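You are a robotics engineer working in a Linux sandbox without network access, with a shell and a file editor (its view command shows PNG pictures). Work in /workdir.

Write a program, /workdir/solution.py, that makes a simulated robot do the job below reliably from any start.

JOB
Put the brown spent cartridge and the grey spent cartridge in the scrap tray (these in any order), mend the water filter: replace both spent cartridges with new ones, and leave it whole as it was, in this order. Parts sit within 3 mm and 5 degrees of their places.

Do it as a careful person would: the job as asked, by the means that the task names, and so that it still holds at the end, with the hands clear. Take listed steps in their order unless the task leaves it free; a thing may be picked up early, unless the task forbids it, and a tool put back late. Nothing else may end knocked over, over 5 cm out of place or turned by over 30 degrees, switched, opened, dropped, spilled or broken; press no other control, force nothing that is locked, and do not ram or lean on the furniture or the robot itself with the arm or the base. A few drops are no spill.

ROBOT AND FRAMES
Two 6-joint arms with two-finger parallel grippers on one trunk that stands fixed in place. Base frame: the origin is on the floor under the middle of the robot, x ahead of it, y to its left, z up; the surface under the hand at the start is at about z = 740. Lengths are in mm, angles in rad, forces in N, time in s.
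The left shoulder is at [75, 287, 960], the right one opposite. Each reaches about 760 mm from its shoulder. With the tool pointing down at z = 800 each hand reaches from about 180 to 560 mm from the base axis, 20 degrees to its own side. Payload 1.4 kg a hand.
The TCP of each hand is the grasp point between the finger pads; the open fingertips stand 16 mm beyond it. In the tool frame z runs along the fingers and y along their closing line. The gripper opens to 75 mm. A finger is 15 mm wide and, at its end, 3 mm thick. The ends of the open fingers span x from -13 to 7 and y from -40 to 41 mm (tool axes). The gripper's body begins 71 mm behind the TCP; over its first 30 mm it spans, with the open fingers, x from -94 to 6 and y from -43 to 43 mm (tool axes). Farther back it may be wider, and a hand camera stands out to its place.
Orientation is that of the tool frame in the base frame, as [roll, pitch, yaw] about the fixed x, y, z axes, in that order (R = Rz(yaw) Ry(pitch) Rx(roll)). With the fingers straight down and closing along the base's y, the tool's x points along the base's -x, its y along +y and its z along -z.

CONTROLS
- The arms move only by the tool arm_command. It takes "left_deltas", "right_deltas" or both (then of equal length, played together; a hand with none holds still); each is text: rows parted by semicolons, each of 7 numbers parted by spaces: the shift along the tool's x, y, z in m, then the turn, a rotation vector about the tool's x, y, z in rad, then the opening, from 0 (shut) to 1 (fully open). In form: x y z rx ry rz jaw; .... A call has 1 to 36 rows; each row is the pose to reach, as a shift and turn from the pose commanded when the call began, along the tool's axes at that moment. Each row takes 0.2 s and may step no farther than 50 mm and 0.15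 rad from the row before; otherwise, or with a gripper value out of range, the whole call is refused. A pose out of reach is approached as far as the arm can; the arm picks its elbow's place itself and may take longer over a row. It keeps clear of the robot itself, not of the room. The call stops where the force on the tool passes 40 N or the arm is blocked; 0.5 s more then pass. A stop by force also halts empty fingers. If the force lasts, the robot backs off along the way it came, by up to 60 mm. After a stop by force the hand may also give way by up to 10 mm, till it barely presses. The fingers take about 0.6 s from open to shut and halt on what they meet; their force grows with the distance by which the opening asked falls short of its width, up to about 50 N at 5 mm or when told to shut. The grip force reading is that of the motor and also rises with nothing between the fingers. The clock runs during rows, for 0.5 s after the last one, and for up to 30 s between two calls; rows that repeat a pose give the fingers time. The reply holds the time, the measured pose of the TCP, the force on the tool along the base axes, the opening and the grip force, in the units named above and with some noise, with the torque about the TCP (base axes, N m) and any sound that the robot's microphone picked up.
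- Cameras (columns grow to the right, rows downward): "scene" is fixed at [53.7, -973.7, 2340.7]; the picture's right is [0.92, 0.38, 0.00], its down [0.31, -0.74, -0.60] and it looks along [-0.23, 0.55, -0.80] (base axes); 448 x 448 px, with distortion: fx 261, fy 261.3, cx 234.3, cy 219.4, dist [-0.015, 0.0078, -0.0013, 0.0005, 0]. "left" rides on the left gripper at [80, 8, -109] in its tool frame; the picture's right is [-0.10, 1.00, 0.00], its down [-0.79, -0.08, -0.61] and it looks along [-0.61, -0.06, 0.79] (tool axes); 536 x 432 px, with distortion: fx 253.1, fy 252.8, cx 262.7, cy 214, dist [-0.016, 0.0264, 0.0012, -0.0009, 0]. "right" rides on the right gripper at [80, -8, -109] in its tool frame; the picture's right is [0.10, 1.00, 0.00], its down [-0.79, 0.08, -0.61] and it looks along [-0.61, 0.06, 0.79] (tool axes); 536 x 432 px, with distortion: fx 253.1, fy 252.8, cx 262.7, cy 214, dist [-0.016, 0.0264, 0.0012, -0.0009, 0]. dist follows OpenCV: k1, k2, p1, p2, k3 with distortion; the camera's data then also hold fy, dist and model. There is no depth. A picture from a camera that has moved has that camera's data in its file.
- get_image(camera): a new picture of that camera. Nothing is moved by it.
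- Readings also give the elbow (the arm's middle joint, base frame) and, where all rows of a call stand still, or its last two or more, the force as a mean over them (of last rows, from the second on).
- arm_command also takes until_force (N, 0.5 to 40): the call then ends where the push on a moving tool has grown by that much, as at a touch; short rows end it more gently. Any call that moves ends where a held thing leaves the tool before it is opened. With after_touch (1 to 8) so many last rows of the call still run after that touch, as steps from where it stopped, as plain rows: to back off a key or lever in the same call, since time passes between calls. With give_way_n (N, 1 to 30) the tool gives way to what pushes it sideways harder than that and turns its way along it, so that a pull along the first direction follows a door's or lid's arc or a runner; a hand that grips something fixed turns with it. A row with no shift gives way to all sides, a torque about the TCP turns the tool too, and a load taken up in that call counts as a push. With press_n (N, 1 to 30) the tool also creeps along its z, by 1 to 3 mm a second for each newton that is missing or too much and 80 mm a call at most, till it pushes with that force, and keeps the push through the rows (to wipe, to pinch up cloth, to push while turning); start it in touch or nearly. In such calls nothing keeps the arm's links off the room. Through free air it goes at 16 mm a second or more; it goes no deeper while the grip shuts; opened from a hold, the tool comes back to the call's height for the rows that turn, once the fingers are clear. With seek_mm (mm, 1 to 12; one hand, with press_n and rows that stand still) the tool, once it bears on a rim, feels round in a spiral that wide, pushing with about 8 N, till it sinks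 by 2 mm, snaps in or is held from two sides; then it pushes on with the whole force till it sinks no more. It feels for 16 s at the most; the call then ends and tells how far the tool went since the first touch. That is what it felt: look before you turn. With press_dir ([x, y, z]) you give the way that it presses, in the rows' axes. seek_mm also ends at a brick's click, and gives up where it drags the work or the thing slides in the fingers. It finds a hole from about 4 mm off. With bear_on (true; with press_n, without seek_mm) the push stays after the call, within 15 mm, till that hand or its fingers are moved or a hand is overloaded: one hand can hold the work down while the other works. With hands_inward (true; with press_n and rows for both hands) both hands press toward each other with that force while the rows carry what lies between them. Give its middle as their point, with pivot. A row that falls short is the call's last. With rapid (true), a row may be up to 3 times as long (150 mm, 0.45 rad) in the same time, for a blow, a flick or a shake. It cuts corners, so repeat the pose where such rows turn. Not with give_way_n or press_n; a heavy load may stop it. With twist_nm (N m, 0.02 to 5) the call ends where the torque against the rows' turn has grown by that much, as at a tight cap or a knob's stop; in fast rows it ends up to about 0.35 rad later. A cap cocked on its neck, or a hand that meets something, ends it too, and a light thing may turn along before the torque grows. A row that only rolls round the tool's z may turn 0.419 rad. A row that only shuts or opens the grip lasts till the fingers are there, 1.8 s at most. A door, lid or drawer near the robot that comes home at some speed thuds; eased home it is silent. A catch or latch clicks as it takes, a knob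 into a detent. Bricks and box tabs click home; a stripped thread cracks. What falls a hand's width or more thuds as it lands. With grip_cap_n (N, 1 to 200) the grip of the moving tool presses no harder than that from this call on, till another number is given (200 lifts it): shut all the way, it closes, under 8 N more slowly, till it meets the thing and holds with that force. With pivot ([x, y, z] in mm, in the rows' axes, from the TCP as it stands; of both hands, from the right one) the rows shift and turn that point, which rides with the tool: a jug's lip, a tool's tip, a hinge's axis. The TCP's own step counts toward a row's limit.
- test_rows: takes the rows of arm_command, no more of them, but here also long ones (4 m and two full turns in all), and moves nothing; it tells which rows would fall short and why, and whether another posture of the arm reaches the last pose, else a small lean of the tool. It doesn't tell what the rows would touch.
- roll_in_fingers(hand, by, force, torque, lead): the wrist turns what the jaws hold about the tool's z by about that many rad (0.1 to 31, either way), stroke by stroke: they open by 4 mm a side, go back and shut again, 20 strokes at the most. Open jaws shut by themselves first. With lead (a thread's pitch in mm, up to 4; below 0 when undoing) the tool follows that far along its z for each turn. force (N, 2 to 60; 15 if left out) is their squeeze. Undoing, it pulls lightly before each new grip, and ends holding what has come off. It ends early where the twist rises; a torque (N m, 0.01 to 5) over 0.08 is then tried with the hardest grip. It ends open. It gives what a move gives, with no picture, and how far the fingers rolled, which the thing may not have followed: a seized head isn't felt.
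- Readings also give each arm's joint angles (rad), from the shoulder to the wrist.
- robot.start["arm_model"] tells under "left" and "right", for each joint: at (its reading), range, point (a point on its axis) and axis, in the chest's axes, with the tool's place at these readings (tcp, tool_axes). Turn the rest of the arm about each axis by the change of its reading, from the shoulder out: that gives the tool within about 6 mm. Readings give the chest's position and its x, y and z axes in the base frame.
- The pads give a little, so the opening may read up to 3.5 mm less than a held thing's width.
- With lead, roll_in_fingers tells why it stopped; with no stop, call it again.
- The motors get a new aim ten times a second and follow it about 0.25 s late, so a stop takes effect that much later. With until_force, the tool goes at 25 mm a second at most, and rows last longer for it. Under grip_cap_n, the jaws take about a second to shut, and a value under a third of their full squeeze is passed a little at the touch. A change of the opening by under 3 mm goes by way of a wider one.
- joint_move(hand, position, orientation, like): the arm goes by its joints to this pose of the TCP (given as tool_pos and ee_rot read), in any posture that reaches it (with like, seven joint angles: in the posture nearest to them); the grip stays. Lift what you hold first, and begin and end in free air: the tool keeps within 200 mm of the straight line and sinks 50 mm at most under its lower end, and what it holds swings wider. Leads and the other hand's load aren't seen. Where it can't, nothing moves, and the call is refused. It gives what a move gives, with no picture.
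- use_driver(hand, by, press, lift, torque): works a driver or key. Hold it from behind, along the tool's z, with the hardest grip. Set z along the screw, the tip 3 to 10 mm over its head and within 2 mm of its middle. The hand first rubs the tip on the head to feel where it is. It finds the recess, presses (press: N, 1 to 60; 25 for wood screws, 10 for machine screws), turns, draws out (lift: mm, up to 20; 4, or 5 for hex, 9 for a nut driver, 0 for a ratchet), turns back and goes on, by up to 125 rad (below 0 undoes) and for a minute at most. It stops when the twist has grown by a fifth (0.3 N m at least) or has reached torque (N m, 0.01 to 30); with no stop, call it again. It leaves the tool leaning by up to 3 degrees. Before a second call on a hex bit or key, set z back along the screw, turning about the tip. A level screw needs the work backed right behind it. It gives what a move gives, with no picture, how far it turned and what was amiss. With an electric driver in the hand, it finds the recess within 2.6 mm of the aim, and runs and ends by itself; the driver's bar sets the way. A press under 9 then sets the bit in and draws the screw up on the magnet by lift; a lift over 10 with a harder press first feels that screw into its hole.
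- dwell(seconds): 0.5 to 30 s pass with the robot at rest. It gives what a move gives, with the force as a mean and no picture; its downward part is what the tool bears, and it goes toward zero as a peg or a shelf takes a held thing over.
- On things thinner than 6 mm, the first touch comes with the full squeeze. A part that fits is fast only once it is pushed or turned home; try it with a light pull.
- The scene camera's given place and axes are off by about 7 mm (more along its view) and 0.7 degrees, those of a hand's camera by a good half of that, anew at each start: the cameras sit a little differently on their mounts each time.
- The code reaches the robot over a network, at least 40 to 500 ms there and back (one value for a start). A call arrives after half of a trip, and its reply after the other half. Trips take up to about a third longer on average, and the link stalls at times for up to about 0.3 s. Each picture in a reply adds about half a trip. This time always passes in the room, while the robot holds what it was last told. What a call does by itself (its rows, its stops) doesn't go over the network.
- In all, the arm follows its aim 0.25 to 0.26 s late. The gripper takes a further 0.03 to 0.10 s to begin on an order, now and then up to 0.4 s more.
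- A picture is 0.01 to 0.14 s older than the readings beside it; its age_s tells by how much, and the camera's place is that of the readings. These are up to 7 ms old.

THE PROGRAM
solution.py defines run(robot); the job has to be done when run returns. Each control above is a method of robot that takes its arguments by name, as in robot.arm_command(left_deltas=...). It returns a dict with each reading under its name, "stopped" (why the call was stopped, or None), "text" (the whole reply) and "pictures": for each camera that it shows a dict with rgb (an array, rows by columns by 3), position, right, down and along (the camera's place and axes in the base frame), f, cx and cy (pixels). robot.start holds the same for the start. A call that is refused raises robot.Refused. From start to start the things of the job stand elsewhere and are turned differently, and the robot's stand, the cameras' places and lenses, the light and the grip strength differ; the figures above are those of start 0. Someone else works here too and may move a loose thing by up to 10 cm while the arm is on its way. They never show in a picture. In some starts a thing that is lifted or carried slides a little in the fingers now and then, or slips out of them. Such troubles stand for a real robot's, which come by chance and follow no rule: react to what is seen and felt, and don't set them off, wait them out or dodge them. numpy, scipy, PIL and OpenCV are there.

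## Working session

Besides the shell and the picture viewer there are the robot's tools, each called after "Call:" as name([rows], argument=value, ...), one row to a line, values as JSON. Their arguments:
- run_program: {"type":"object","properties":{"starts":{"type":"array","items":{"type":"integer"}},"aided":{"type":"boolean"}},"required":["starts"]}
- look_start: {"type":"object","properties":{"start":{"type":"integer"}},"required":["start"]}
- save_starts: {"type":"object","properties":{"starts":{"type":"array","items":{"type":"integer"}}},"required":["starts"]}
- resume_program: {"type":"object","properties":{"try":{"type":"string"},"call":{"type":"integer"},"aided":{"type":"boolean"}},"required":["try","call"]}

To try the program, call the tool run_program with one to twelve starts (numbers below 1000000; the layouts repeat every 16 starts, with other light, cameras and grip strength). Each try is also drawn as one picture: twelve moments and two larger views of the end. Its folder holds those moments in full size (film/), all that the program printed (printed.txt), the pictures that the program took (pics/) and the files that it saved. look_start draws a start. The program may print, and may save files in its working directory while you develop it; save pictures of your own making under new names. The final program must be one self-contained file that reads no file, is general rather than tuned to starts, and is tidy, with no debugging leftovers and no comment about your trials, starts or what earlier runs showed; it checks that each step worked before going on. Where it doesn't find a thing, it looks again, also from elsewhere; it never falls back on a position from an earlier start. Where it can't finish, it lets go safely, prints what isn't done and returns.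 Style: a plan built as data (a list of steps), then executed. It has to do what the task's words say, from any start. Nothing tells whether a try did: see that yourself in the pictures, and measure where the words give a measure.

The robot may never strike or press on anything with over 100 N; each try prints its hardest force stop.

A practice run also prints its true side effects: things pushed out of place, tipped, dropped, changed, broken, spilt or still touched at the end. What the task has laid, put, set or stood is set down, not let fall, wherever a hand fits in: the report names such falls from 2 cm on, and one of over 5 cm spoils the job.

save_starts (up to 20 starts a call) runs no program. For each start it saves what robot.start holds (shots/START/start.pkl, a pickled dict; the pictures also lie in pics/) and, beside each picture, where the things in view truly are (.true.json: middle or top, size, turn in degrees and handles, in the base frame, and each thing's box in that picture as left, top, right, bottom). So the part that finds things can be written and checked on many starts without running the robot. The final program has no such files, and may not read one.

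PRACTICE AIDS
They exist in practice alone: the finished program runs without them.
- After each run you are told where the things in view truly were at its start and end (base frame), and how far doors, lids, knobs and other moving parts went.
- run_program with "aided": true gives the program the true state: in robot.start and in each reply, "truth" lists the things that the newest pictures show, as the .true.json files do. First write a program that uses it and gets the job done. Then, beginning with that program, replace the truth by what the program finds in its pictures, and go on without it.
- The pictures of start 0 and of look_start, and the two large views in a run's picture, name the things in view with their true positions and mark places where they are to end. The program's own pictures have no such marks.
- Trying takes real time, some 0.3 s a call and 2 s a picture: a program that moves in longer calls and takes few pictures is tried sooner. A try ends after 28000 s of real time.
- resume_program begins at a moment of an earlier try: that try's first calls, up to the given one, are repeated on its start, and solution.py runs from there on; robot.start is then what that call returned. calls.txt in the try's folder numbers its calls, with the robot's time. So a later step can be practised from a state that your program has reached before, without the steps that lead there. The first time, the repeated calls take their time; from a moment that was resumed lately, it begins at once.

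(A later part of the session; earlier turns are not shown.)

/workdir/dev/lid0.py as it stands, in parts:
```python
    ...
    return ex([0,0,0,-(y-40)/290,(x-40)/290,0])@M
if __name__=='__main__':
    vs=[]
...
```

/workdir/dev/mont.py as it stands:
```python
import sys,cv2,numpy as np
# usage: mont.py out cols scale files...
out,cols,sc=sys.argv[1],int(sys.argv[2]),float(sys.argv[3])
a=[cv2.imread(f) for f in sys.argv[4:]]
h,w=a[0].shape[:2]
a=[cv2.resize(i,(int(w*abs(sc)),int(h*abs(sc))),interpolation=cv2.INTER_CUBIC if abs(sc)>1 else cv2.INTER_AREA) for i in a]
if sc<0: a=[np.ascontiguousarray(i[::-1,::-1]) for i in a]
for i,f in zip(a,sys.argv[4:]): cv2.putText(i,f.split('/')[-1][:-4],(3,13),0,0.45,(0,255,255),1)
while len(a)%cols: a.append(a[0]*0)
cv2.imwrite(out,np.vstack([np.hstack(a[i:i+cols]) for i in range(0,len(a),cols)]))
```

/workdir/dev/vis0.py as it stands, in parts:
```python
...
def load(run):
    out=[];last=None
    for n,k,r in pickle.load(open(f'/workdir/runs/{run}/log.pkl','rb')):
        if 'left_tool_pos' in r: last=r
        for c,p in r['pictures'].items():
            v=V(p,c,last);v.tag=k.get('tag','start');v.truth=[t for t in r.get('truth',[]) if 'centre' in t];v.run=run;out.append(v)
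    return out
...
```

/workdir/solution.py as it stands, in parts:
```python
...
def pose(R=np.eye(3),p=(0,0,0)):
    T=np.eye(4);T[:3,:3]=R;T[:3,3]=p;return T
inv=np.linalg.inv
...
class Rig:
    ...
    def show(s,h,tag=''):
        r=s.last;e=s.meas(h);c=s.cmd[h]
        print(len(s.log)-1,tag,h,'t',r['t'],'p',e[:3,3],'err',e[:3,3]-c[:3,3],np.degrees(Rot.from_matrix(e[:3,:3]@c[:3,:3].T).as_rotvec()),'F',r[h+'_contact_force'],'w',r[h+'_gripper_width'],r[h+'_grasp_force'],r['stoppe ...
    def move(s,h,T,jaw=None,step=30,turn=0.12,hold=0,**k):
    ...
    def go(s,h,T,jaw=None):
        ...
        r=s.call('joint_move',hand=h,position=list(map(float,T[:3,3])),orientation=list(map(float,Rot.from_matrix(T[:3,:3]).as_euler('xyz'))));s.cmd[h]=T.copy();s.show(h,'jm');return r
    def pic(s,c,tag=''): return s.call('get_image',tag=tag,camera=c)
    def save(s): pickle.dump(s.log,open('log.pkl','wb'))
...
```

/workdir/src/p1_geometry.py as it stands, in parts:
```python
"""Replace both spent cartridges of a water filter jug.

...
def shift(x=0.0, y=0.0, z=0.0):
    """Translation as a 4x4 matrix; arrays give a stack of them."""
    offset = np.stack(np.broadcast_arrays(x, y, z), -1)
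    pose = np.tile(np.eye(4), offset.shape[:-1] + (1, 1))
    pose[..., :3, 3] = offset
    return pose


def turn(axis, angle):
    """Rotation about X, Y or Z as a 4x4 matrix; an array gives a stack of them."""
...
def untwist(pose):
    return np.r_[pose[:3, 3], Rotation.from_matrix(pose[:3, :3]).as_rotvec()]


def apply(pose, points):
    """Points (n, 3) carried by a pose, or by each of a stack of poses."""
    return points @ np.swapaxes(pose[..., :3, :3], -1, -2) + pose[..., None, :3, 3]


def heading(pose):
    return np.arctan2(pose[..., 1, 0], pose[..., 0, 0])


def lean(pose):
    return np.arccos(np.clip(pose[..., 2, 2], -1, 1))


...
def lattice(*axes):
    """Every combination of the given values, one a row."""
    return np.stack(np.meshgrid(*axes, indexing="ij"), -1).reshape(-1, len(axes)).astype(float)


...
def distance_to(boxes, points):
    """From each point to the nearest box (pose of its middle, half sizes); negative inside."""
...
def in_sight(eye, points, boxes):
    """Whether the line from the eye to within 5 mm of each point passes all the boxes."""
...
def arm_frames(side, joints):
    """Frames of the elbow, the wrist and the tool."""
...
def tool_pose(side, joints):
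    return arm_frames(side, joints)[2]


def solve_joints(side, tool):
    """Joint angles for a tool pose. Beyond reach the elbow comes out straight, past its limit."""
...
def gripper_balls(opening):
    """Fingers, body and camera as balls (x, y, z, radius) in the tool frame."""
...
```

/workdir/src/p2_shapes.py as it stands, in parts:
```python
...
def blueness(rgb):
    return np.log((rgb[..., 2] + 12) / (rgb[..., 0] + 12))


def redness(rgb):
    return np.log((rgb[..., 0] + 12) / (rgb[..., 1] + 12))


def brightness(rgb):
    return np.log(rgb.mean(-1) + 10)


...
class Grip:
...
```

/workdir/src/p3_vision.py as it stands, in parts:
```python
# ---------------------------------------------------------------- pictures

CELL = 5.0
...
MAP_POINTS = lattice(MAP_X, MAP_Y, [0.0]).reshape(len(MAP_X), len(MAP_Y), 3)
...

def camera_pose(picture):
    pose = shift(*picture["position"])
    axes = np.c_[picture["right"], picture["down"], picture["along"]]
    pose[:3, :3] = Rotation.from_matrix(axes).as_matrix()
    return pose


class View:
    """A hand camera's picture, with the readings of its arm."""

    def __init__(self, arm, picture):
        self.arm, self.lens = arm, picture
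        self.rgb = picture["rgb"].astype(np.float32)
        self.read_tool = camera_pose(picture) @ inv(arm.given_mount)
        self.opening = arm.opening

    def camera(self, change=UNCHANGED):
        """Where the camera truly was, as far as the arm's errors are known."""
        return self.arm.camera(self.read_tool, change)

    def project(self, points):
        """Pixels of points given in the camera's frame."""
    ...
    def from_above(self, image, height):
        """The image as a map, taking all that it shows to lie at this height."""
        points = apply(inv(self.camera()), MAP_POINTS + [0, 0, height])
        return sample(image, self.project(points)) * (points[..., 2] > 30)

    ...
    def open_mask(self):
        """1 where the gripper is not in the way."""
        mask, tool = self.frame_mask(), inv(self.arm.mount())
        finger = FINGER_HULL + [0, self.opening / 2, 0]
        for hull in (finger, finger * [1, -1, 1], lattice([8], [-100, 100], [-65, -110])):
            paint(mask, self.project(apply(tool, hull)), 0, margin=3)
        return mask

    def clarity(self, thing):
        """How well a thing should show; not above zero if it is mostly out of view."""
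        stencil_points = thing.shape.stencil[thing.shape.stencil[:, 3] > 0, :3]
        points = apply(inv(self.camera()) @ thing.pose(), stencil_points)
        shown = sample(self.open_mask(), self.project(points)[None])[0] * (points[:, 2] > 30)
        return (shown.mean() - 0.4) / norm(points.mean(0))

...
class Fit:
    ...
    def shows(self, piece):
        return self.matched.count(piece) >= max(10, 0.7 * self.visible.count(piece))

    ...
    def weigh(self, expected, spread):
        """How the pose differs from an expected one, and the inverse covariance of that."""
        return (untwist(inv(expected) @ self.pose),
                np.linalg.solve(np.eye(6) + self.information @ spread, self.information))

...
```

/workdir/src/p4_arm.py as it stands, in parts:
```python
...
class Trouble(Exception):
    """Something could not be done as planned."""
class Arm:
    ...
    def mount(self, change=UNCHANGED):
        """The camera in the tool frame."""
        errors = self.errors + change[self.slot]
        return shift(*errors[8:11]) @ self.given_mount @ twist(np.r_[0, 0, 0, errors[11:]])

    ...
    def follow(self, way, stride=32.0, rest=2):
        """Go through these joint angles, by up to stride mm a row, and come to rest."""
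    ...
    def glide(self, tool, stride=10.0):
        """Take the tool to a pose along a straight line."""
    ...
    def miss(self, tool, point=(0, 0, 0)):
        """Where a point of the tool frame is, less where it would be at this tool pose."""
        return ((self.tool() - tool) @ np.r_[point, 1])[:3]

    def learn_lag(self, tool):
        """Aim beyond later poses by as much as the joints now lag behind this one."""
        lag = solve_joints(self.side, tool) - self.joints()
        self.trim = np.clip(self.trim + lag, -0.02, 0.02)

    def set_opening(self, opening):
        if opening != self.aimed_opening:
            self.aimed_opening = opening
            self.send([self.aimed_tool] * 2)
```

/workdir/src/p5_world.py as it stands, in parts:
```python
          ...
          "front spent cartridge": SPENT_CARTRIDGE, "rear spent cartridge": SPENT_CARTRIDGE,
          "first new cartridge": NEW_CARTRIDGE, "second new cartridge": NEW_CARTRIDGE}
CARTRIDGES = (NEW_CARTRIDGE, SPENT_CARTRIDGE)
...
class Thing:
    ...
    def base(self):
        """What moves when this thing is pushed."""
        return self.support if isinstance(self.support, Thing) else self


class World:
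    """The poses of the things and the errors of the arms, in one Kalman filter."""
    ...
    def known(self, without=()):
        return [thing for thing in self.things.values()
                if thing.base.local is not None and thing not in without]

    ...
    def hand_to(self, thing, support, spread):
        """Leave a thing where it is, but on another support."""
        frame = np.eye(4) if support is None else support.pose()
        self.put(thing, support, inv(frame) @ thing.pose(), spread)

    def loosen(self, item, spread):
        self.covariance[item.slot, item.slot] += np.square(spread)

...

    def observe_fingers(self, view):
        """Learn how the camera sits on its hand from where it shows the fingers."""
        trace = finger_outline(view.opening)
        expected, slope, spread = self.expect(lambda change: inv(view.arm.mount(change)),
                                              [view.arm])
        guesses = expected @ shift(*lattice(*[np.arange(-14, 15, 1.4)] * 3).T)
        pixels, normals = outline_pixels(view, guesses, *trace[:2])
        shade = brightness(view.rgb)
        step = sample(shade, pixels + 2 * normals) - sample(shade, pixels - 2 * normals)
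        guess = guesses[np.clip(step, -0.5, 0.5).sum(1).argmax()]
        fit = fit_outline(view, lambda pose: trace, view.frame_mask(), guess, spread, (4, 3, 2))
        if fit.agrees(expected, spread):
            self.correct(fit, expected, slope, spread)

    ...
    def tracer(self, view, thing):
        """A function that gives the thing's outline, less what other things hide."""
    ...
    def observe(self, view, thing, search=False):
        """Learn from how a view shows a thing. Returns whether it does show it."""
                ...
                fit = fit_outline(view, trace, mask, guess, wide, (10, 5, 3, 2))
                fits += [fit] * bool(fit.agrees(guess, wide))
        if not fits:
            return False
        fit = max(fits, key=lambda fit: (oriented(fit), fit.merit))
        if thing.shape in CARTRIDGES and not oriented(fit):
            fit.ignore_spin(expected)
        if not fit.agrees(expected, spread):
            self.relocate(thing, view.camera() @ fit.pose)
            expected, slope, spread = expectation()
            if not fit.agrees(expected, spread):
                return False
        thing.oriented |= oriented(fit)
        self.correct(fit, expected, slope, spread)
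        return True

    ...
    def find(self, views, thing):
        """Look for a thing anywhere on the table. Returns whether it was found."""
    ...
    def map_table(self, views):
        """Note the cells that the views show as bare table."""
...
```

```bash
cd /workdir; cat > src/p6_planning.py <<'E'
# ---------------------------------------------------------------- choosing grips, places and ways

TABLE_TOP = box((-2000, 2000), (-2000, 2000), (0, TABLE))
STOPOVER_COST = 12.0


@dataclass
class Goal:
    """The poses at which a thing may be left, in the frame of a landmark or else of the base."""
    landmark: Thing
    local: np.ndarray
    costs: np.ndarray

    def poses(self):
        return self.local if self.landmark is None else self.landmark.pose() @ self.local


def shortfall(value, enough):
    """0 where the value is enough, rising to 1 where it is zero."""
    return np.clip(1 - value / enough, 0, 1)


def headroom(thing, landmark):
    """How far a thing has to go straight up to come free."""
    if landmark is None or landmark.shape is not JUG:
        return 50.0
    return 30.0 if thing.shape is LID else 118.0


def clearance(boxes, arm, joints, balls):
    """The least gap between the furniture or the boxes and an arm with these balls at its tool."""
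    elbow, wrist, tool = arm_frames(arm.side, joints)
    forearm = np.linspace(elbow[..., :3, 3], wrist[..., :3, 3], 4, axis=-2)
    centres = np.concatenate([apply(tool, balls[:, :3]), forearm], axis=-2)
    radii = np.r_[balls[:, 3], np.full(4, 42)]
    return (distance_to(boxes + TRUNK + [TABLE_TOP], centres) - radii).min(-1)


def strain(world, arm, thing, grips, goal):
    """The cost of having a thing at each pose of a goal (rows) in each grip (columns)."""
    lifts = shift(z=np.array([0, headroom(thing, goal.landmark)]))[:, None]
    boxes, poses = world.boxes(without=[thing]), lifts @ goal.poses()
    costs = np.full((len(goal.local), len(grips)), np.inf)
    for cost, grip in zip(costs.T, grips):
        joints = solve_joints(arm.side, poses @ grip.tool)
        leeway = arm.leeway(joints).min(0)
        able = leeway > 0
        if able.any():
            joints, leeway = joints[:, able], leeway[able]
            gap = clearance(boxes, arm, joints[0], gripper_balls(grip.opening))
            bend = joints[..., 2].min(0) - JOINTS_LOW[2]
            cost[able] = np.where(gap > 3, 6 * shortfall(gap, 15) + 4 * shortfall(leeway, 0.15)
                                  + 3 * shortfall(bend, 0.5), np.inf)
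    return costs + goal.costs[:, None]


def table_spots(world, thing):
    """Free places for a thing on the table."""
    boxes, balls = world.boxes(without=[thing]) + TRUNK, thing.shape.balls
    room = np.minimum(*(distance_to(boxes, MAP_POINTS + [0, 0, TABLE + z]) for z in (20, 60)))
    inland = ndimage.distance_transform_edt(world.table) * CELL
    places = MAP_POINTS[::5, ::5][(np.minimum(room, inland) > 45)[::5, ::5]]
    places = places[norm(np.abs(places[:, :2]) - ARM_BASE[:2], axis=1) < 620]
    poses = shift(*places[:, None, :2].T, TABLE) @ turn(Z, np.arange(16)[:, None] * np.pi / 8)
    poses = poses.reshape(-1, 4, 4)
    cells = ((apply(poses, balls[:, :3]) - MAP_POINTS[0, 0])[..., :2] / CELL).T
    gap = (ndimage.map_coordinates(room, cells, order=1).T - balls[:, 3]).min(1)
    footing = ndimage.map_coordinates(inland, cells, order=1).T
    costs = 8 * shortfall(gap, 60) + 20 * shortfall(footing, 3 * balls[:, 3]).mean(1)
    free = (gap > 12) & ((footing > 0).mean(1) > 0.8)
    return Goal(None, poses[free], costs[free])


def tray_spots(world, thing):
    """Free places for a cartridge in the tray that leave room for another."""
    x, y, yaw = lattice([-24, 0, 24], [-44, 44], np.arange(24) * np.pi / 12).T
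    local = shift(x, y, TRAY_FLOOR) @ turn(Z, yaw)
    middles = (world.tray.pose() @ local @ [0, 0, 50, 1])[:, :3]
    free = distance_to(world.boxes(without=[thing, world.tray]), middles) > 42
    return Goal(world.tray, local[free], np.abs(x[free]) / 24)


def best_hold(world, thing, goal):
    """The cheapest way to take a thing straight to a goal: cost, arm, grip."""
    options = [(np.inf, None, None)]
    here = Goal(thing.support, thing.local[None], np.zeros(1))
    for arm in world.arms:
        taking = strain(world, arm, thing, thing.shape.grips, here)[0]
        taking += [grip.cost for grip in thing.shape.grips]
        for index in np.argsort(taking):
            if taking[index] + goal.costs.min(initial=np.inf) < options[-1][0]:
                grip = thing.shape.grips[index]
                cost = taking[index] + strain(world, arm, thing, [grip], goal).min()
                options += [(cost, arm, grip)] * bool(cost < options[-1][0])
    return options[-1]


def stopovers(world, thing, goal):
    """Places on the table from which a thing can be taken on to a goal."""
    spots = table_spots(world, thing)
    onward = np.full(len(spots.local), np.inf)
    for arm in world.arms:
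        leaving = strain(world, arm, thing, thing.shape.grips, goal).min(0, initial=np.inf)
        leaving += [grip.cost for grip in thing.shape.grips]
        for index in np.argsort(leaving)[:6]:
            taking = strain(world, arm, thing, [thing.shape.grips[index]], spots)[:, 0]
            onward = np.minimum(onward, taking + leaving[index])
    able = onward < np.inf
    return Goal(None, spots.local[able], onward[able] + STOPOVER_COST)


def choose_hold(world, thing, goal):
    """Arm and grip for the next move of a thing, and whether that move ends at a stopover."""
    option = (*best_hold(world, thing, goal), False)
    if option[0] > STOPOVER_COST:
        detour = (*best_hold(world, thing, stopovers(world, thing, goal)), True)
        option = min(option, detour, key=lambda option: option[0])
    if option[0] == np.inf:
        raise Trouble(f"no hand can take the {thing.name} there")
    return option[1:]


def viewpoint(world, arms, thing, distance, used):
    """Arm and joints for a look at a thing, away from the camera places already used."""
    yaw, tilt, scale = lattice(np.radians(np.arange(-180, 180, 20)),
                               np.radians(np.arange(-10, 61, 10)), [0.85, 1, 1.2]).T
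    centre, options = thing.centre(), []
    tools = (shift(*centre) @ turn(Z, yaw) @ turn(Y, np.pi - tilt)
             @ shift(0.26 * scale * distance - 80, 0, 109 - 0.97 * scale * distance))
    for arm in arms:
        joints, eyes = solve_joints(arm.side, tools), (tools @ arm.mount())[:, :3, 3]
        boxes = world.boxes(without=[world.load(arm)])
        able = ((arm.leeway(joints) > 0.02) & (clearance(boxes, arm, joints, laden(world, arm)) > 40)
                & in_sight(centre, eyes, world.boxes(without=[thing, world.load(arm)])))
        cost = (norm(joints - arm.joints(), axis=1) + 3 * np.abs(scale - 1)
                + 3 * np.abs(tilt - 0.1) + 0.5 * norm(joints[:, 4:], axis=1))
        for eye in used:
            cost += 8 * shortfall(norm(eyes - eye, axis=1), 0.6 * distance)
        cost[~able] = np.inf
        options.append((cost.min(), arm, joints[cost.argmin()]))
    cost, arm, joints = min(options, key=lambda option: option[0])
    if cost == np.inf:
        raise Trouble(f"no camera can get a look at the {thing.name}")
    return arm, joints


def laden(world, arm):
    """The gripper and its load as balls in the tool frame."""
    balls, load = gripper_balls(arm.opening), world.load(arm)
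    if load is None:
        return balls
    centres = apply(inv(arm.tool()) @ load.pose(), load.shape.balls[:, :3])
    return np.vstack([balls, np.c_[centres, load.shape.balls[:, 3]]])


def route(world, arm, goal):
    """Joint angles through which an arm gets to the given ones, well clear of everything."""
    boxes, balls = world.boxes(without=[world.load(arm)]), laden(world, arm)
    ends = np.array([arm.joints(), goal])
    end_gaps, end_points = clearance(boxes, arm, ends, balls), tool_pose(arm.side, ends)[:, :3, 3]

    def clear(joints):
        away = norm(tool_pose(arm.side, joints)[:, None, :3, 3] - end_points, axis=2)
        wanted = np.minimum((end_gaps - 2 + 0.2 * away).min(1), 30)
        return clearance(boxes, arm, joints, balls) > wanted

    random = np.random.default_rng(0)
    raised = shift(z=np.arange(25, 200, 25.0))[:, None] @ tool_pose(arm.side, ends)
    between = ends[0] + (ends[1] - ends[0]) * random.uniform(-0.1, 1.1, (400, 1))
    stops = np.vstack([solve_joints(arm.side, raised.reshape(-1, 4, 4)),
                       between + random.normal(0, [0.2, 0.25, 0.25, 0.25, 0.1, 0.1], (400, 6))])
    stops = np.vstack([ends, stops[(arm.leeway(stops) > 0) & clear(stops)][:90]])
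    marks = apply(tool_pose(arm.side, stops), 100 * np.eye(3)).reshape(len(stops), -1)
    marks = np.c_[marks, 200 * stops]
    lengths, checked = norm(marks[:, None] - marks, axis=2) + 30, set()
    while True:
        total, following = dijkstra(lengths, indices=1, return_predecessors=True)
        if total[0] == np.inf:
            raise Trouble(f"the {arm.name} arm has no clear way")
        path = [0]
        while path[-1] != 1:
            path.append(following[path[-1]])
        for leg in set(zip(path, path[1:])) - checked:
            if not clear(np.linspace(*stops[list(leg)], int(lengths[leg] / 25) + 2)).all():
                lengths[leg] = lengths[leg[::-1]] = 0
                break
            checked.add(leg)
        else:
            return stops[path[1:]]
E
cat > src/p7_skills.py <<'E'
# ---------------------------------------------------------------- what the robot can do

PARKED = np.array([0.8, -0.3, 1.7, 1.3, 0, 0])
# Swing and wrist pitch of the left arm as it looks over the table; the right one mirrors it.
SURVEY = ((0.35, 1.44), (-0.3, 1.44), (-0.95, 1.44), (-0.7, 1.05), (0.0, 1.05))
ERROR_DRIFT = np.repeat([0.0007, 0], [6, 8])


class Worker:
    def __init__(self, robot):
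        self.world = World(robot)
        self.working_arm = None
        for arm in self.world.arms:
            self.world.observe_fingers(View(arm, robot.start["pictures"][arm.name]))

    def park(self, arm):
        arm.follow(route(self.world, arm, PARKED * [arm.side, 1, 1, 1, 1, 1]), rest=0)

    def travel(self, arm, joints):
        """Take an arm to these joint angles, with the other arm out of its way."""
        if self.working_arm not in (None, arm):
            self.park(self.working_arm)
        self.working_arm, arm.trim = arm, np.zeros(6)
        arm.follow(route(self.world, arm, joints))
        self.world.loosen(arm, ERROR_DRIFT)

    def settle(self, arm, tool, point=(0, 0, 0), within=1.0):
        """Glide to a pose, and correct the aim till a point of the tool frame is in place."""
        arm.glide(tool)
        for _ in range(3):
            if norm(arm.miss(tool, point)) > within:
                arm.learn_lag(tool)
                arm.glide(tool)

    def get_ready(self):
        """Raise both hands over anything on the table and turn them out of each other's way."""
        for arm in self.world.arms:
            if arm.tool()[2, 3] < TABLE + 260:
                arm.glide(shift(z=TABLE + 270 - arm.tool()[2, 3]) @ arm.tool(), stride=25)
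            self.park(arm)

    def survey(self):
        """Pictures of the whole table from both hands."""
        views = []
        middle = (np.abs(MAP_POINTS[..., :2] - [500, 0]) < [180, 250]).all(-1)
        for arm in self.world.arms:
            arm.set_opening(0)
            colours = []
            for swing, pitch in SURVEY:
                self.travel(arm, np.array([arm.side * swing, -0.13, 1.57, pitch, 0, 0]))
                view = arm.view()
                shown = middle & (view.from_above(view.open_mask(), TABLE) > 0.99)
                colours.append([view.from_above(channel, TABLE)[shown]
                                for channel in cv2.split(view.rgb)])
                views.append(view)
            arm.table_colour = commonest_colour(np.hstack(colours).T)
            self.world.observe_fingers(views[-1])
        return views

    def find_everything(self):
        world = self.world
        views = self.survey()
        for thing in (world.lid, world.tray, world.sheet, *world.cartridges[2:]):
            if not world.find(views, thing):
                raise Trouble(f"the {thing.name} is nowhere to be seen")
        world.map_table(views)

    def look(self, arm):
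        """Take a picture and learn from all that it shows. Returns the things it shows."""
        world, view = self.world, arm.view()
        covered = world.lid.support is world.jug
        seen = []
        for thing in world.known(without=[world.sheet] + [world.jug] * covered):
            in_socket = thing.support is world.jug and thing is not world.lid
            if view.clarity(thing) > 0 or thing.support is arm:
                seen += [thing] * world.observe(view, thing, search=not in_socket)
        return seen

    def locate(self, thing):
        """Look at a thing, from more sides if need be, till its pose is certain."""
        used = []
        for distance in (1, 1.4, 1, 1.7, 1):
            distance *= 230 if thing.shape in CARTRIDGES else 300
            arm, joints = viewpoint(self.world, self.world.arms, thing, distance, used)
            self.travel(arm, joints)
            used.append(arm.pose()[:3, 3])
            if thing in self.look(arm) and thing.oriented:
                return
        raise Trouble(f"the {thing.name} is not where it was")

    def pick(self, arm, thing, grip):
        """Grip a thing and lift it clear."""
        world, lift, planned = self.world, headroom(thing, thing.support), thing.pose()
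        above = shift(z=min(lift, 50)) @ planned @ grip.tool
        arm.set_opening(grip.opening)
        self.travel(arm, solve_joints(arm.side, above))
        for height in (22, 0):
            seen = thing in self.look(arm)
            moved = untwist(inv(planned) @ thing.pose())
            if not seen or norm(moved[:3]) > 15 or norm(moved[3:]) > 0.25:
                arm.glide(above)
                raise Trouble(f"the {thing.name} is not where it was")
            self.settle(arm, shift(z=height) @ thing.pose() @ grip.tool, within=1.5)
        arm.set_opening(0)
        if abs(arm.opening - grip.width) > 10:
            arm.set_opening(grip.opening)
            arm.glide(above)
            raise Trouble(f"the fingers missed the {thing.name}")
        above = shift(z=lift) @ thing.pose() @ grip.tool
        world.hand_to(thing, arm, HANDLED)
        arm.glide(above)
        self.look(arm)

    def place(self, arm, thing, goal):
        """Set the held thing down at the best pose of a goal and let go."""
        world, lift = self.world, headroom(thing, goal.landmark)

        def held():
            return inv(thing.pose()) @ arm.tool()

        def aim(height):
            return shift(z=height) @ goal.poses()[best] @ held()

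        grip = Grip(held(), arm.opening, 0)
        costs = strain(world, arm, thing, [grip], goal)[:, 0]
        if costs.min(initial=np.inf) == np.inf:
            raise Trouble("no way to leave it")
        best = costs.argmin()
        self.travel(arm, solve_joints(arm.side, aim(lift)))
        self.look(arm)
        foot = inv(held())[:3, 3]
        if goal.landmark is not world.jug:
            self.settle(arm, aim(12), foot, within=2)
            arm.glide(aim(-2), stride=5)
        elif thing is world.lid:
            self.settle(arm, aim(14), foot)
            self.look(arm)
            for h in (8, 4, 0, -4, -10, -16, -22):
                arm.glide(aim(h), stride=4)
                arm.view()
            arm.glide(aim(-1))
        else:
            self.settle(arm, aim(85), foot, within=2)
            self.look(arm)
            self.settle(arm, aim(63), foot)
            for h in (40, 28, 15, 0, -5, -12):
                arm.glide(aim(h), stride=5)
                arm.view()
            arm.glide(aim(-1))
        above = aim(min(lift, 50))
        support = goal.landmark if goal.landmark is world.jug else None
        world.put(thing, support, goal.local[best] if support else goal.poses()[best],
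                  HANDLED if support else LOOSE / [8, 8, 1, 1, 1, 3])
        arm.set_opening(grip.opening)
        arm.glide(above)
        self.look(arm)

    def bring(self, thing, destination):
        """Move a thing to the goal that destination(world, thing) gives."""
        world = self.world
        for _ in range(3):
            self.locate(thing)
            goal = destination(world, thing)
            arm, grip, stopover = choose_hold(world, thing, goal)
            try:
                self.pick(arm, thing, grip)
            except Trouble as trouble:
                print(trouble)
                continue
            self.place(arm, thing, stopovers(world, thing, goal) if stopover else goal)
            if not stopover:
                return
E
cat > src/p8_plan.py <<'E'
# ---------------------------------------------------------------- the job

def seat(local):
    """The destination of a part that has one place in the jug."""
    return lambda world, thing: Goal(world.jug, local[None], np.zeros(1))


def build_plan():
    return [("lid", table_spots), ("front spent cartridge", tray_spots),
            ("rear spent cartridge", tray_spots), ("first new cartridge", seat(SOCKETS[0])),
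            ("second new cartridge", seat(SOCKETS[1])), ("lid", seat(LID_SEAT))]


def run(robot):
    worker = Worker(robot)
    worker.get_ready()
    worker.find_everything()
    for name, destination in build_plan():
        worker.bring(worker.world.things[name], destination)
    worker.park(worker.working_arm)
E
python3 - <<'E'
p='/workdir/src/p3_vision.py';s=open(p).read()
s=s.replace('''def camera_pose(''','''def commonest_colour(colours):
    """The median of the colours that share the commonest tint among the brighter half."""
    colours = colours[brightness(colours) >= np.median(brightness(colours))]
    tints = np.c_[blueness(colours), redness(colours)]
    return np.median(colours[norm(tints - np.median(tints, axis=0), axis=1) < 0.15], axis=0)


def camera_pose(''')
open(p,'w').write(s)
E
cat > dev/hook.py <<'E'


# ======== development hook
import pickle, time, traceback, sys
np.set_printoptions(precision=1, suppress=True, linewidth=200)
LOG, NOTES = [], []
def note(*a):
    NOTES.append(f"[{len(LOG)-1}] " + " ".join(str(x) for x in a))
    if globals().get("ECHO"): print(NOTES[-1])
class Proxy:
    def __init__(s, robot):
        s.r, s.start, s.Refused = robot, robot.start, robot.Refused
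        LOG.append(("start", {}, robot.start))
    def __getattr__(s, name):
        def call(**k):
            r = getattr(s.r, name)(**k); LOG.append((name, k, r))
            if r.get("heard") or r.get("stopped"): note("  HEARD", r.get("heard"), "STOPPED", r.get("stopped"))
            return r
        return call
TRUE_NAME = {JUG: ("filter jug", (24.5, 0, 71)), LID: ("jug lid", (0, 0, 18.5)), TRAY: ("scrap tray", (0, 0, 15)), SHEET: ("leaflet", (0, 93, 133)),
             NEW_CARTRIDGE: ("new cartridge", (0, -3, 43)), SPENT_CARTRIDGE: ("spent cartridge", (0, -3, 43))}
TRUTH = {}
def describe(thing):
    for n, k, r in LOG[-40:]:
        ts = [t for t in r.get("truth", []) if "centre" in t]
        if n in ("get_image", "start"):
            for name in {t["name"] for t in ts}:
                new = [t for t in ts if t["name"] == name]
                TRUTH[name] = new + [t for t in TRUTH.get(name, []) if all(norm(np.subtract(t["centre"], u["centre"])) > 45 for u in new)][:2]
    name, c = TRUE_NAME[thing.shape]; P = thing.pose(); p = (P @ [*c, 1])[:3]; yaw = np.degrees(heading(P))
    s = f"{thing.name[:11]} {p} {yaw:.1f} lean {np.degrees(lean(P)):.1f}"
    ts = [t for k, v in TRUTH.items() if name in k for t in v]
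    if ts:
        t = min(ts, key=lambda t: norm(p - t["centre"])); m = 180 if thing.shape is TRAY else 360
        s += f" | err {p - t['centre']} {(yaw - t['yaw'] + m / 2) % m - m / 2:.1f} tilt {t['tilt']}"
    return s
def wrap(owner, name, before=None, after=None):
    f = owner[name] if isinstance(owner, dict) else getattr(owner, name)
    def g(*a, **k):
        if before: before(*a, **k)
        r = f(*a, **k)
        if after: after(r, *a, **k)
        return r
    if isinstance(owner, dict): owner[name] = g
    else: setattr(owner, name, g)
LAST = {}
wrap(World, "correct", before=lambda s, fit, e, sl, sp: LAST.update(fit=fit, d2=(lambda d, w: d @ w @ d)(*fit.weigh(e, sp))))
wrap(World, "observe", after=lambda r, s, v, t, **k: note("    see", v.arm.name[0], (f"{len(LAST['fit'].matched)}/{len(LAST['fit'].visible)} d{norm(LAST['fit'].pose[:3,3]):.0f} x{LAST['d2']:.0f} o{int(t.oriented)}" if r else "NO"), describe(t)))
wrap(World, "relocate", after=lambda r, s, t, *a: note("  RELOCATED", describe(t)))
wrap(World, "find", after=lambda r, s, v, t: note("find", t.name, r))
wrap(World, "observe_fingers", after=lambda r, s, v: note("  fingers", v.arm.name, v.arm.errors[8:11]))
def _glided(r, arm, tool, **k):
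    note("    glide", arm.name[0], tool[:3, 3], "miss", arm.miss(tool), np.degrees(untwist(arm.tool() @ inv(tool))[3:]), "F", np.array(LOG[-1][2][arm.name + "_contact_force"]), "w", arm.opening)
wrap(Arm, "glide", after=_glided)
wrap(Worker, "pick", before=lambda s, arm, t, g: note("PICK", arm.name, t.name, f"w{g.width:.0f} tilt {np.degrees(np.pi - lean(g.tool)):.0f} head {np.degrees(heading(g.tool)):.0f} t={LOG[-2][2].get('t')}"))
wrap(Worker, "place", before=lambda s, arm, t, g: note("PLACE", arm.name, t.name, g.landmark and g.landmark.name))
wrap(Worker, "locate", before=lambda s, t, *a, **k: note("LOCATE", t.name))
wrap(Worker, "__init__", after=lambda r, s, robot: LAST.update(worker=s))
wrap(globals(), "best_hold", after=lambda r, w, t, g: note("  best_hold", round(r[0], 1), r[1] and r[1].name, len(g.local)))
wrap(Trouble, "__init__", before=lambda s, *a: note("TROUBLE", *a))
_run = run
def run(robot):
    t0 = time.process_time()
    try: _run(Proxy(robot))
    except Exception: note(traceback.format_exc()); print(NOTES[-1][-300:])
    finally:
        note("cpu", round(time.process_time() - t0))
        if not globals().get("REPLAY"):
            pickle.dump(LOG, open("log.pkl", "wb")); open("notes.txt", "w").write("\n".join(NOTES) + "\n")
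E
cat > build.sh <<'E'
#!/bin/bash
# build.sh [dev [extra.py]]
cd /workdir
python3 - "$@" <<'P'
import sys,glob
s="\n\n".join(open(f).read().rstrip("\n")+"\n" for f in sorted(glob.glob("src/p*.py")))
if len(sys.argv)>1:
    for f in sys.argv[2:]: s+="\n\n"+open(f).read()
    s+=open("dev/hook.py").read()
open("solution.py","w").write(s)
compile(s,"solution.py","exec")
P
E
chmod +x build.sh
cat > dev/x_survey.py <<'E'
def run(robot):
    worker = Worker(robot)
    worker.get_ready()
    worker.survey()
E
./build.sh dev dev/x_survey.py; wc -l solution.py
```

```text
1475 solution.py
```

Call:
run_program(starts=[0], aided=true)

```text
start 0: the simulator could not run this start; take another
```

```bash
cd /workdir; wc -l src/*; ls runs | tail -3; ls runs/$(ls runs | tail -1)
```

```text
  156 src/p1_geometry.py
  205 src/p2_shapes.py
  287 src/p3_vision.py
  125 src/p4_arm.py
  238 src/p5_world.py
  189 src/p6_planning.py
  172 src/p7_skills.py
   20 src/p8_plan.py
 1392 total
008_start13
008_start2
008_start4
calls.txt
film
film.png
log.pkl
pics
printed.txt
solution.py
```

Call:
run_program(starts=[1], aided=true)

```text
start 1: the program ran to its end; ended at 35 s after 25 calls; force stops 0; side effects: none; picture: runs/010_start1/film.png
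truly, at the start (base frame, mm): scrap tray top [718.0, 46.0, 744.0], turned -135.0 degrees; filter jug middle [416.0, 40.0, 811.0], turned -131.0 degrees; new cartridge middle [482.0, -89.0, 783.0], turned -77.0 degrees; new cartridge middle [446.0, -238.0, 783.0], turned 112.0 degrees; jug lid middle [432.0, 59.0, 894.0], turned -131.0 degrees
truly, at the end (base frame, mm): scrap tray top [718.0, 46.0, 744.0], turned -135.0 degrees; filter jug middle [416.0, 40.0, 811.0], turned -131.0 degrees; new cartridge middle [482.0, -89.0, 783.0], turned -77.0 degrees; new cartridge middle [446.0, -238.0, 783.0], turned 112.0 degrees; jug lid middle [432.0, 59.0, 894.0], turned -131.0 degrees; leaflet middle [679.0, -306.0, 873.0], turned -133.0 degrees
```

```bash
cd /workdir; cat runs/010_start1/notes.txt; python3 dev/mont.py dev/m.png 4 -0.7 $(ls runs/010_start1/pics/*t.png | grep -v 000_)
```

```text
[0]   fingers left [ 5.9 -1.6  0.5]
[0]   fingers right [-3.8  0.2  5. ]
[13]   fingers left [ 5.9 -1.6  0.5]
[25]   fingers right [-3.8  0.2  5. ]
[25] cpu 1
```

View /workdir/dev/m.png

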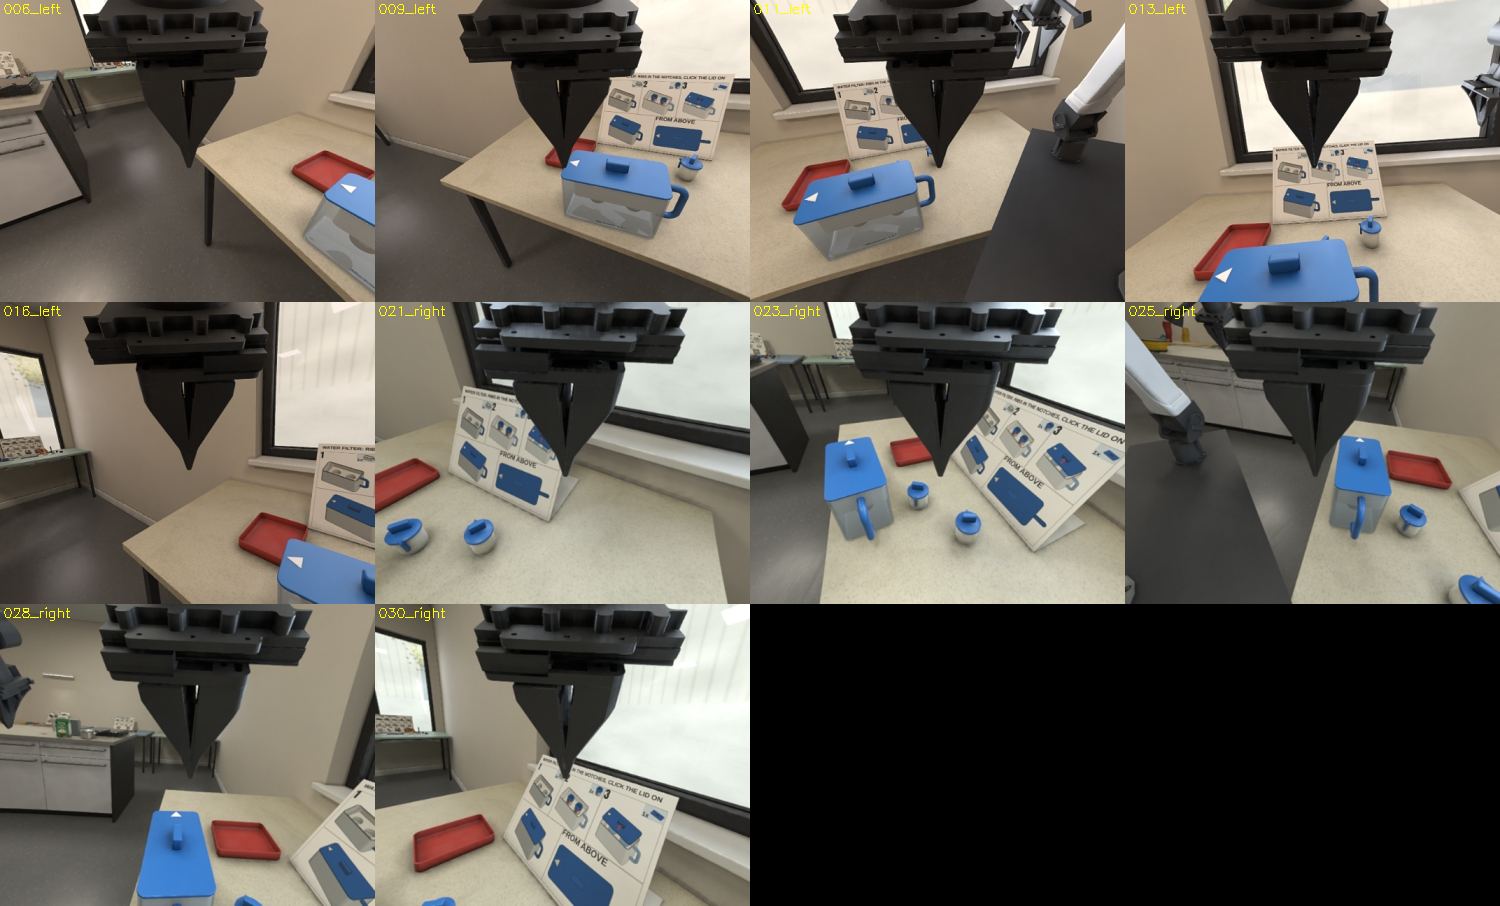

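```bash
cd /workdir; sed -i 's/(-0.7, 1.05), (0.0, 1.05)/(-0.7, 1.25), (0.0, 1.25)/; /observe_fingers(views\[-1\])/d' src/p7_skills.py; ./build.sh dev dev/x_survey.py
cat > dev/replay.py <<'E'
"""replay a logged try offline: from replay import *; G=build(); rb=Replay('010_start1')"""
import glob,pickle,sys,numpy as np,cv2
def build(*extra,echo=True):
    G={'REPLAY':True,'ECHO':echo,'__name__':'__main__'}
    for f in sorted(glob.glob('/workdir/src/p*.py'))+list(extra)+['/workdir/dev/hook.py']:
        exec(compile(open(f).read(),f,'exec'),G)
    return G
class End(BaseException): pass
class Replay:
    class Refused(Exception): pass
    def __init__(s,run,stop=None):
        s.log=pickle.load(open(glob.glob(f'/workdir/runs/{run}/log.pkl')[0],'rb'));s.start=s.log[0][2];s.i=0;s.stop=stop or len(s.log)-1
    def __getattr__(s,name):
        def call(**k):
            s.i+=1
            if s.i>s.stop: raise End()
            if s.log[s.i][0]!=name: print('DIVERGED',s.i,name);raise End()
            return s.log[s.i][2]
        return call
def draw(G,world,view,k=1,things=None):
    im=cv2.resize(view.rgb.astype(np.uint8)[...,::-1],None,fx=k,fy=k,interpolation=cv2.INTER_CUBIC)
    for t in things or world.known():
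        P=np.linalg.inv(view.camera())@t.pose();p=world.tracer(view,t)(P)[0]
        for u in view.project(G['apply'](P,p)): cv2.circle(im,tuple(((u+.5)*k*4-2).astype(int)),3,(0,255,0),-1,shift=2)
    return np.ascontiguousarray(im[::-1,::-1])
def mont(a,cols,f='/workdir/dev/m.png'):
    a=list(a)
    while len(a)%cols: a.append(a[0]*0)
    cv2.imwrite(f,np.vstack([np.hstack(a[i:i+cols]) for i in range(0,len(a),cols)]))
def plan(G,world):
    im=np.repeat(world.table[...,None]*np.uint8(120),3,2);M=G['MAP_POINTS']
    im[G['distance_to'](world.boxes()+G['TRUNK'],M+[0,0,765])<1]=(0,0,255)
    return np.ascontiguousarray(im[::-1,::-1])
E
```

```text
(no output)
```

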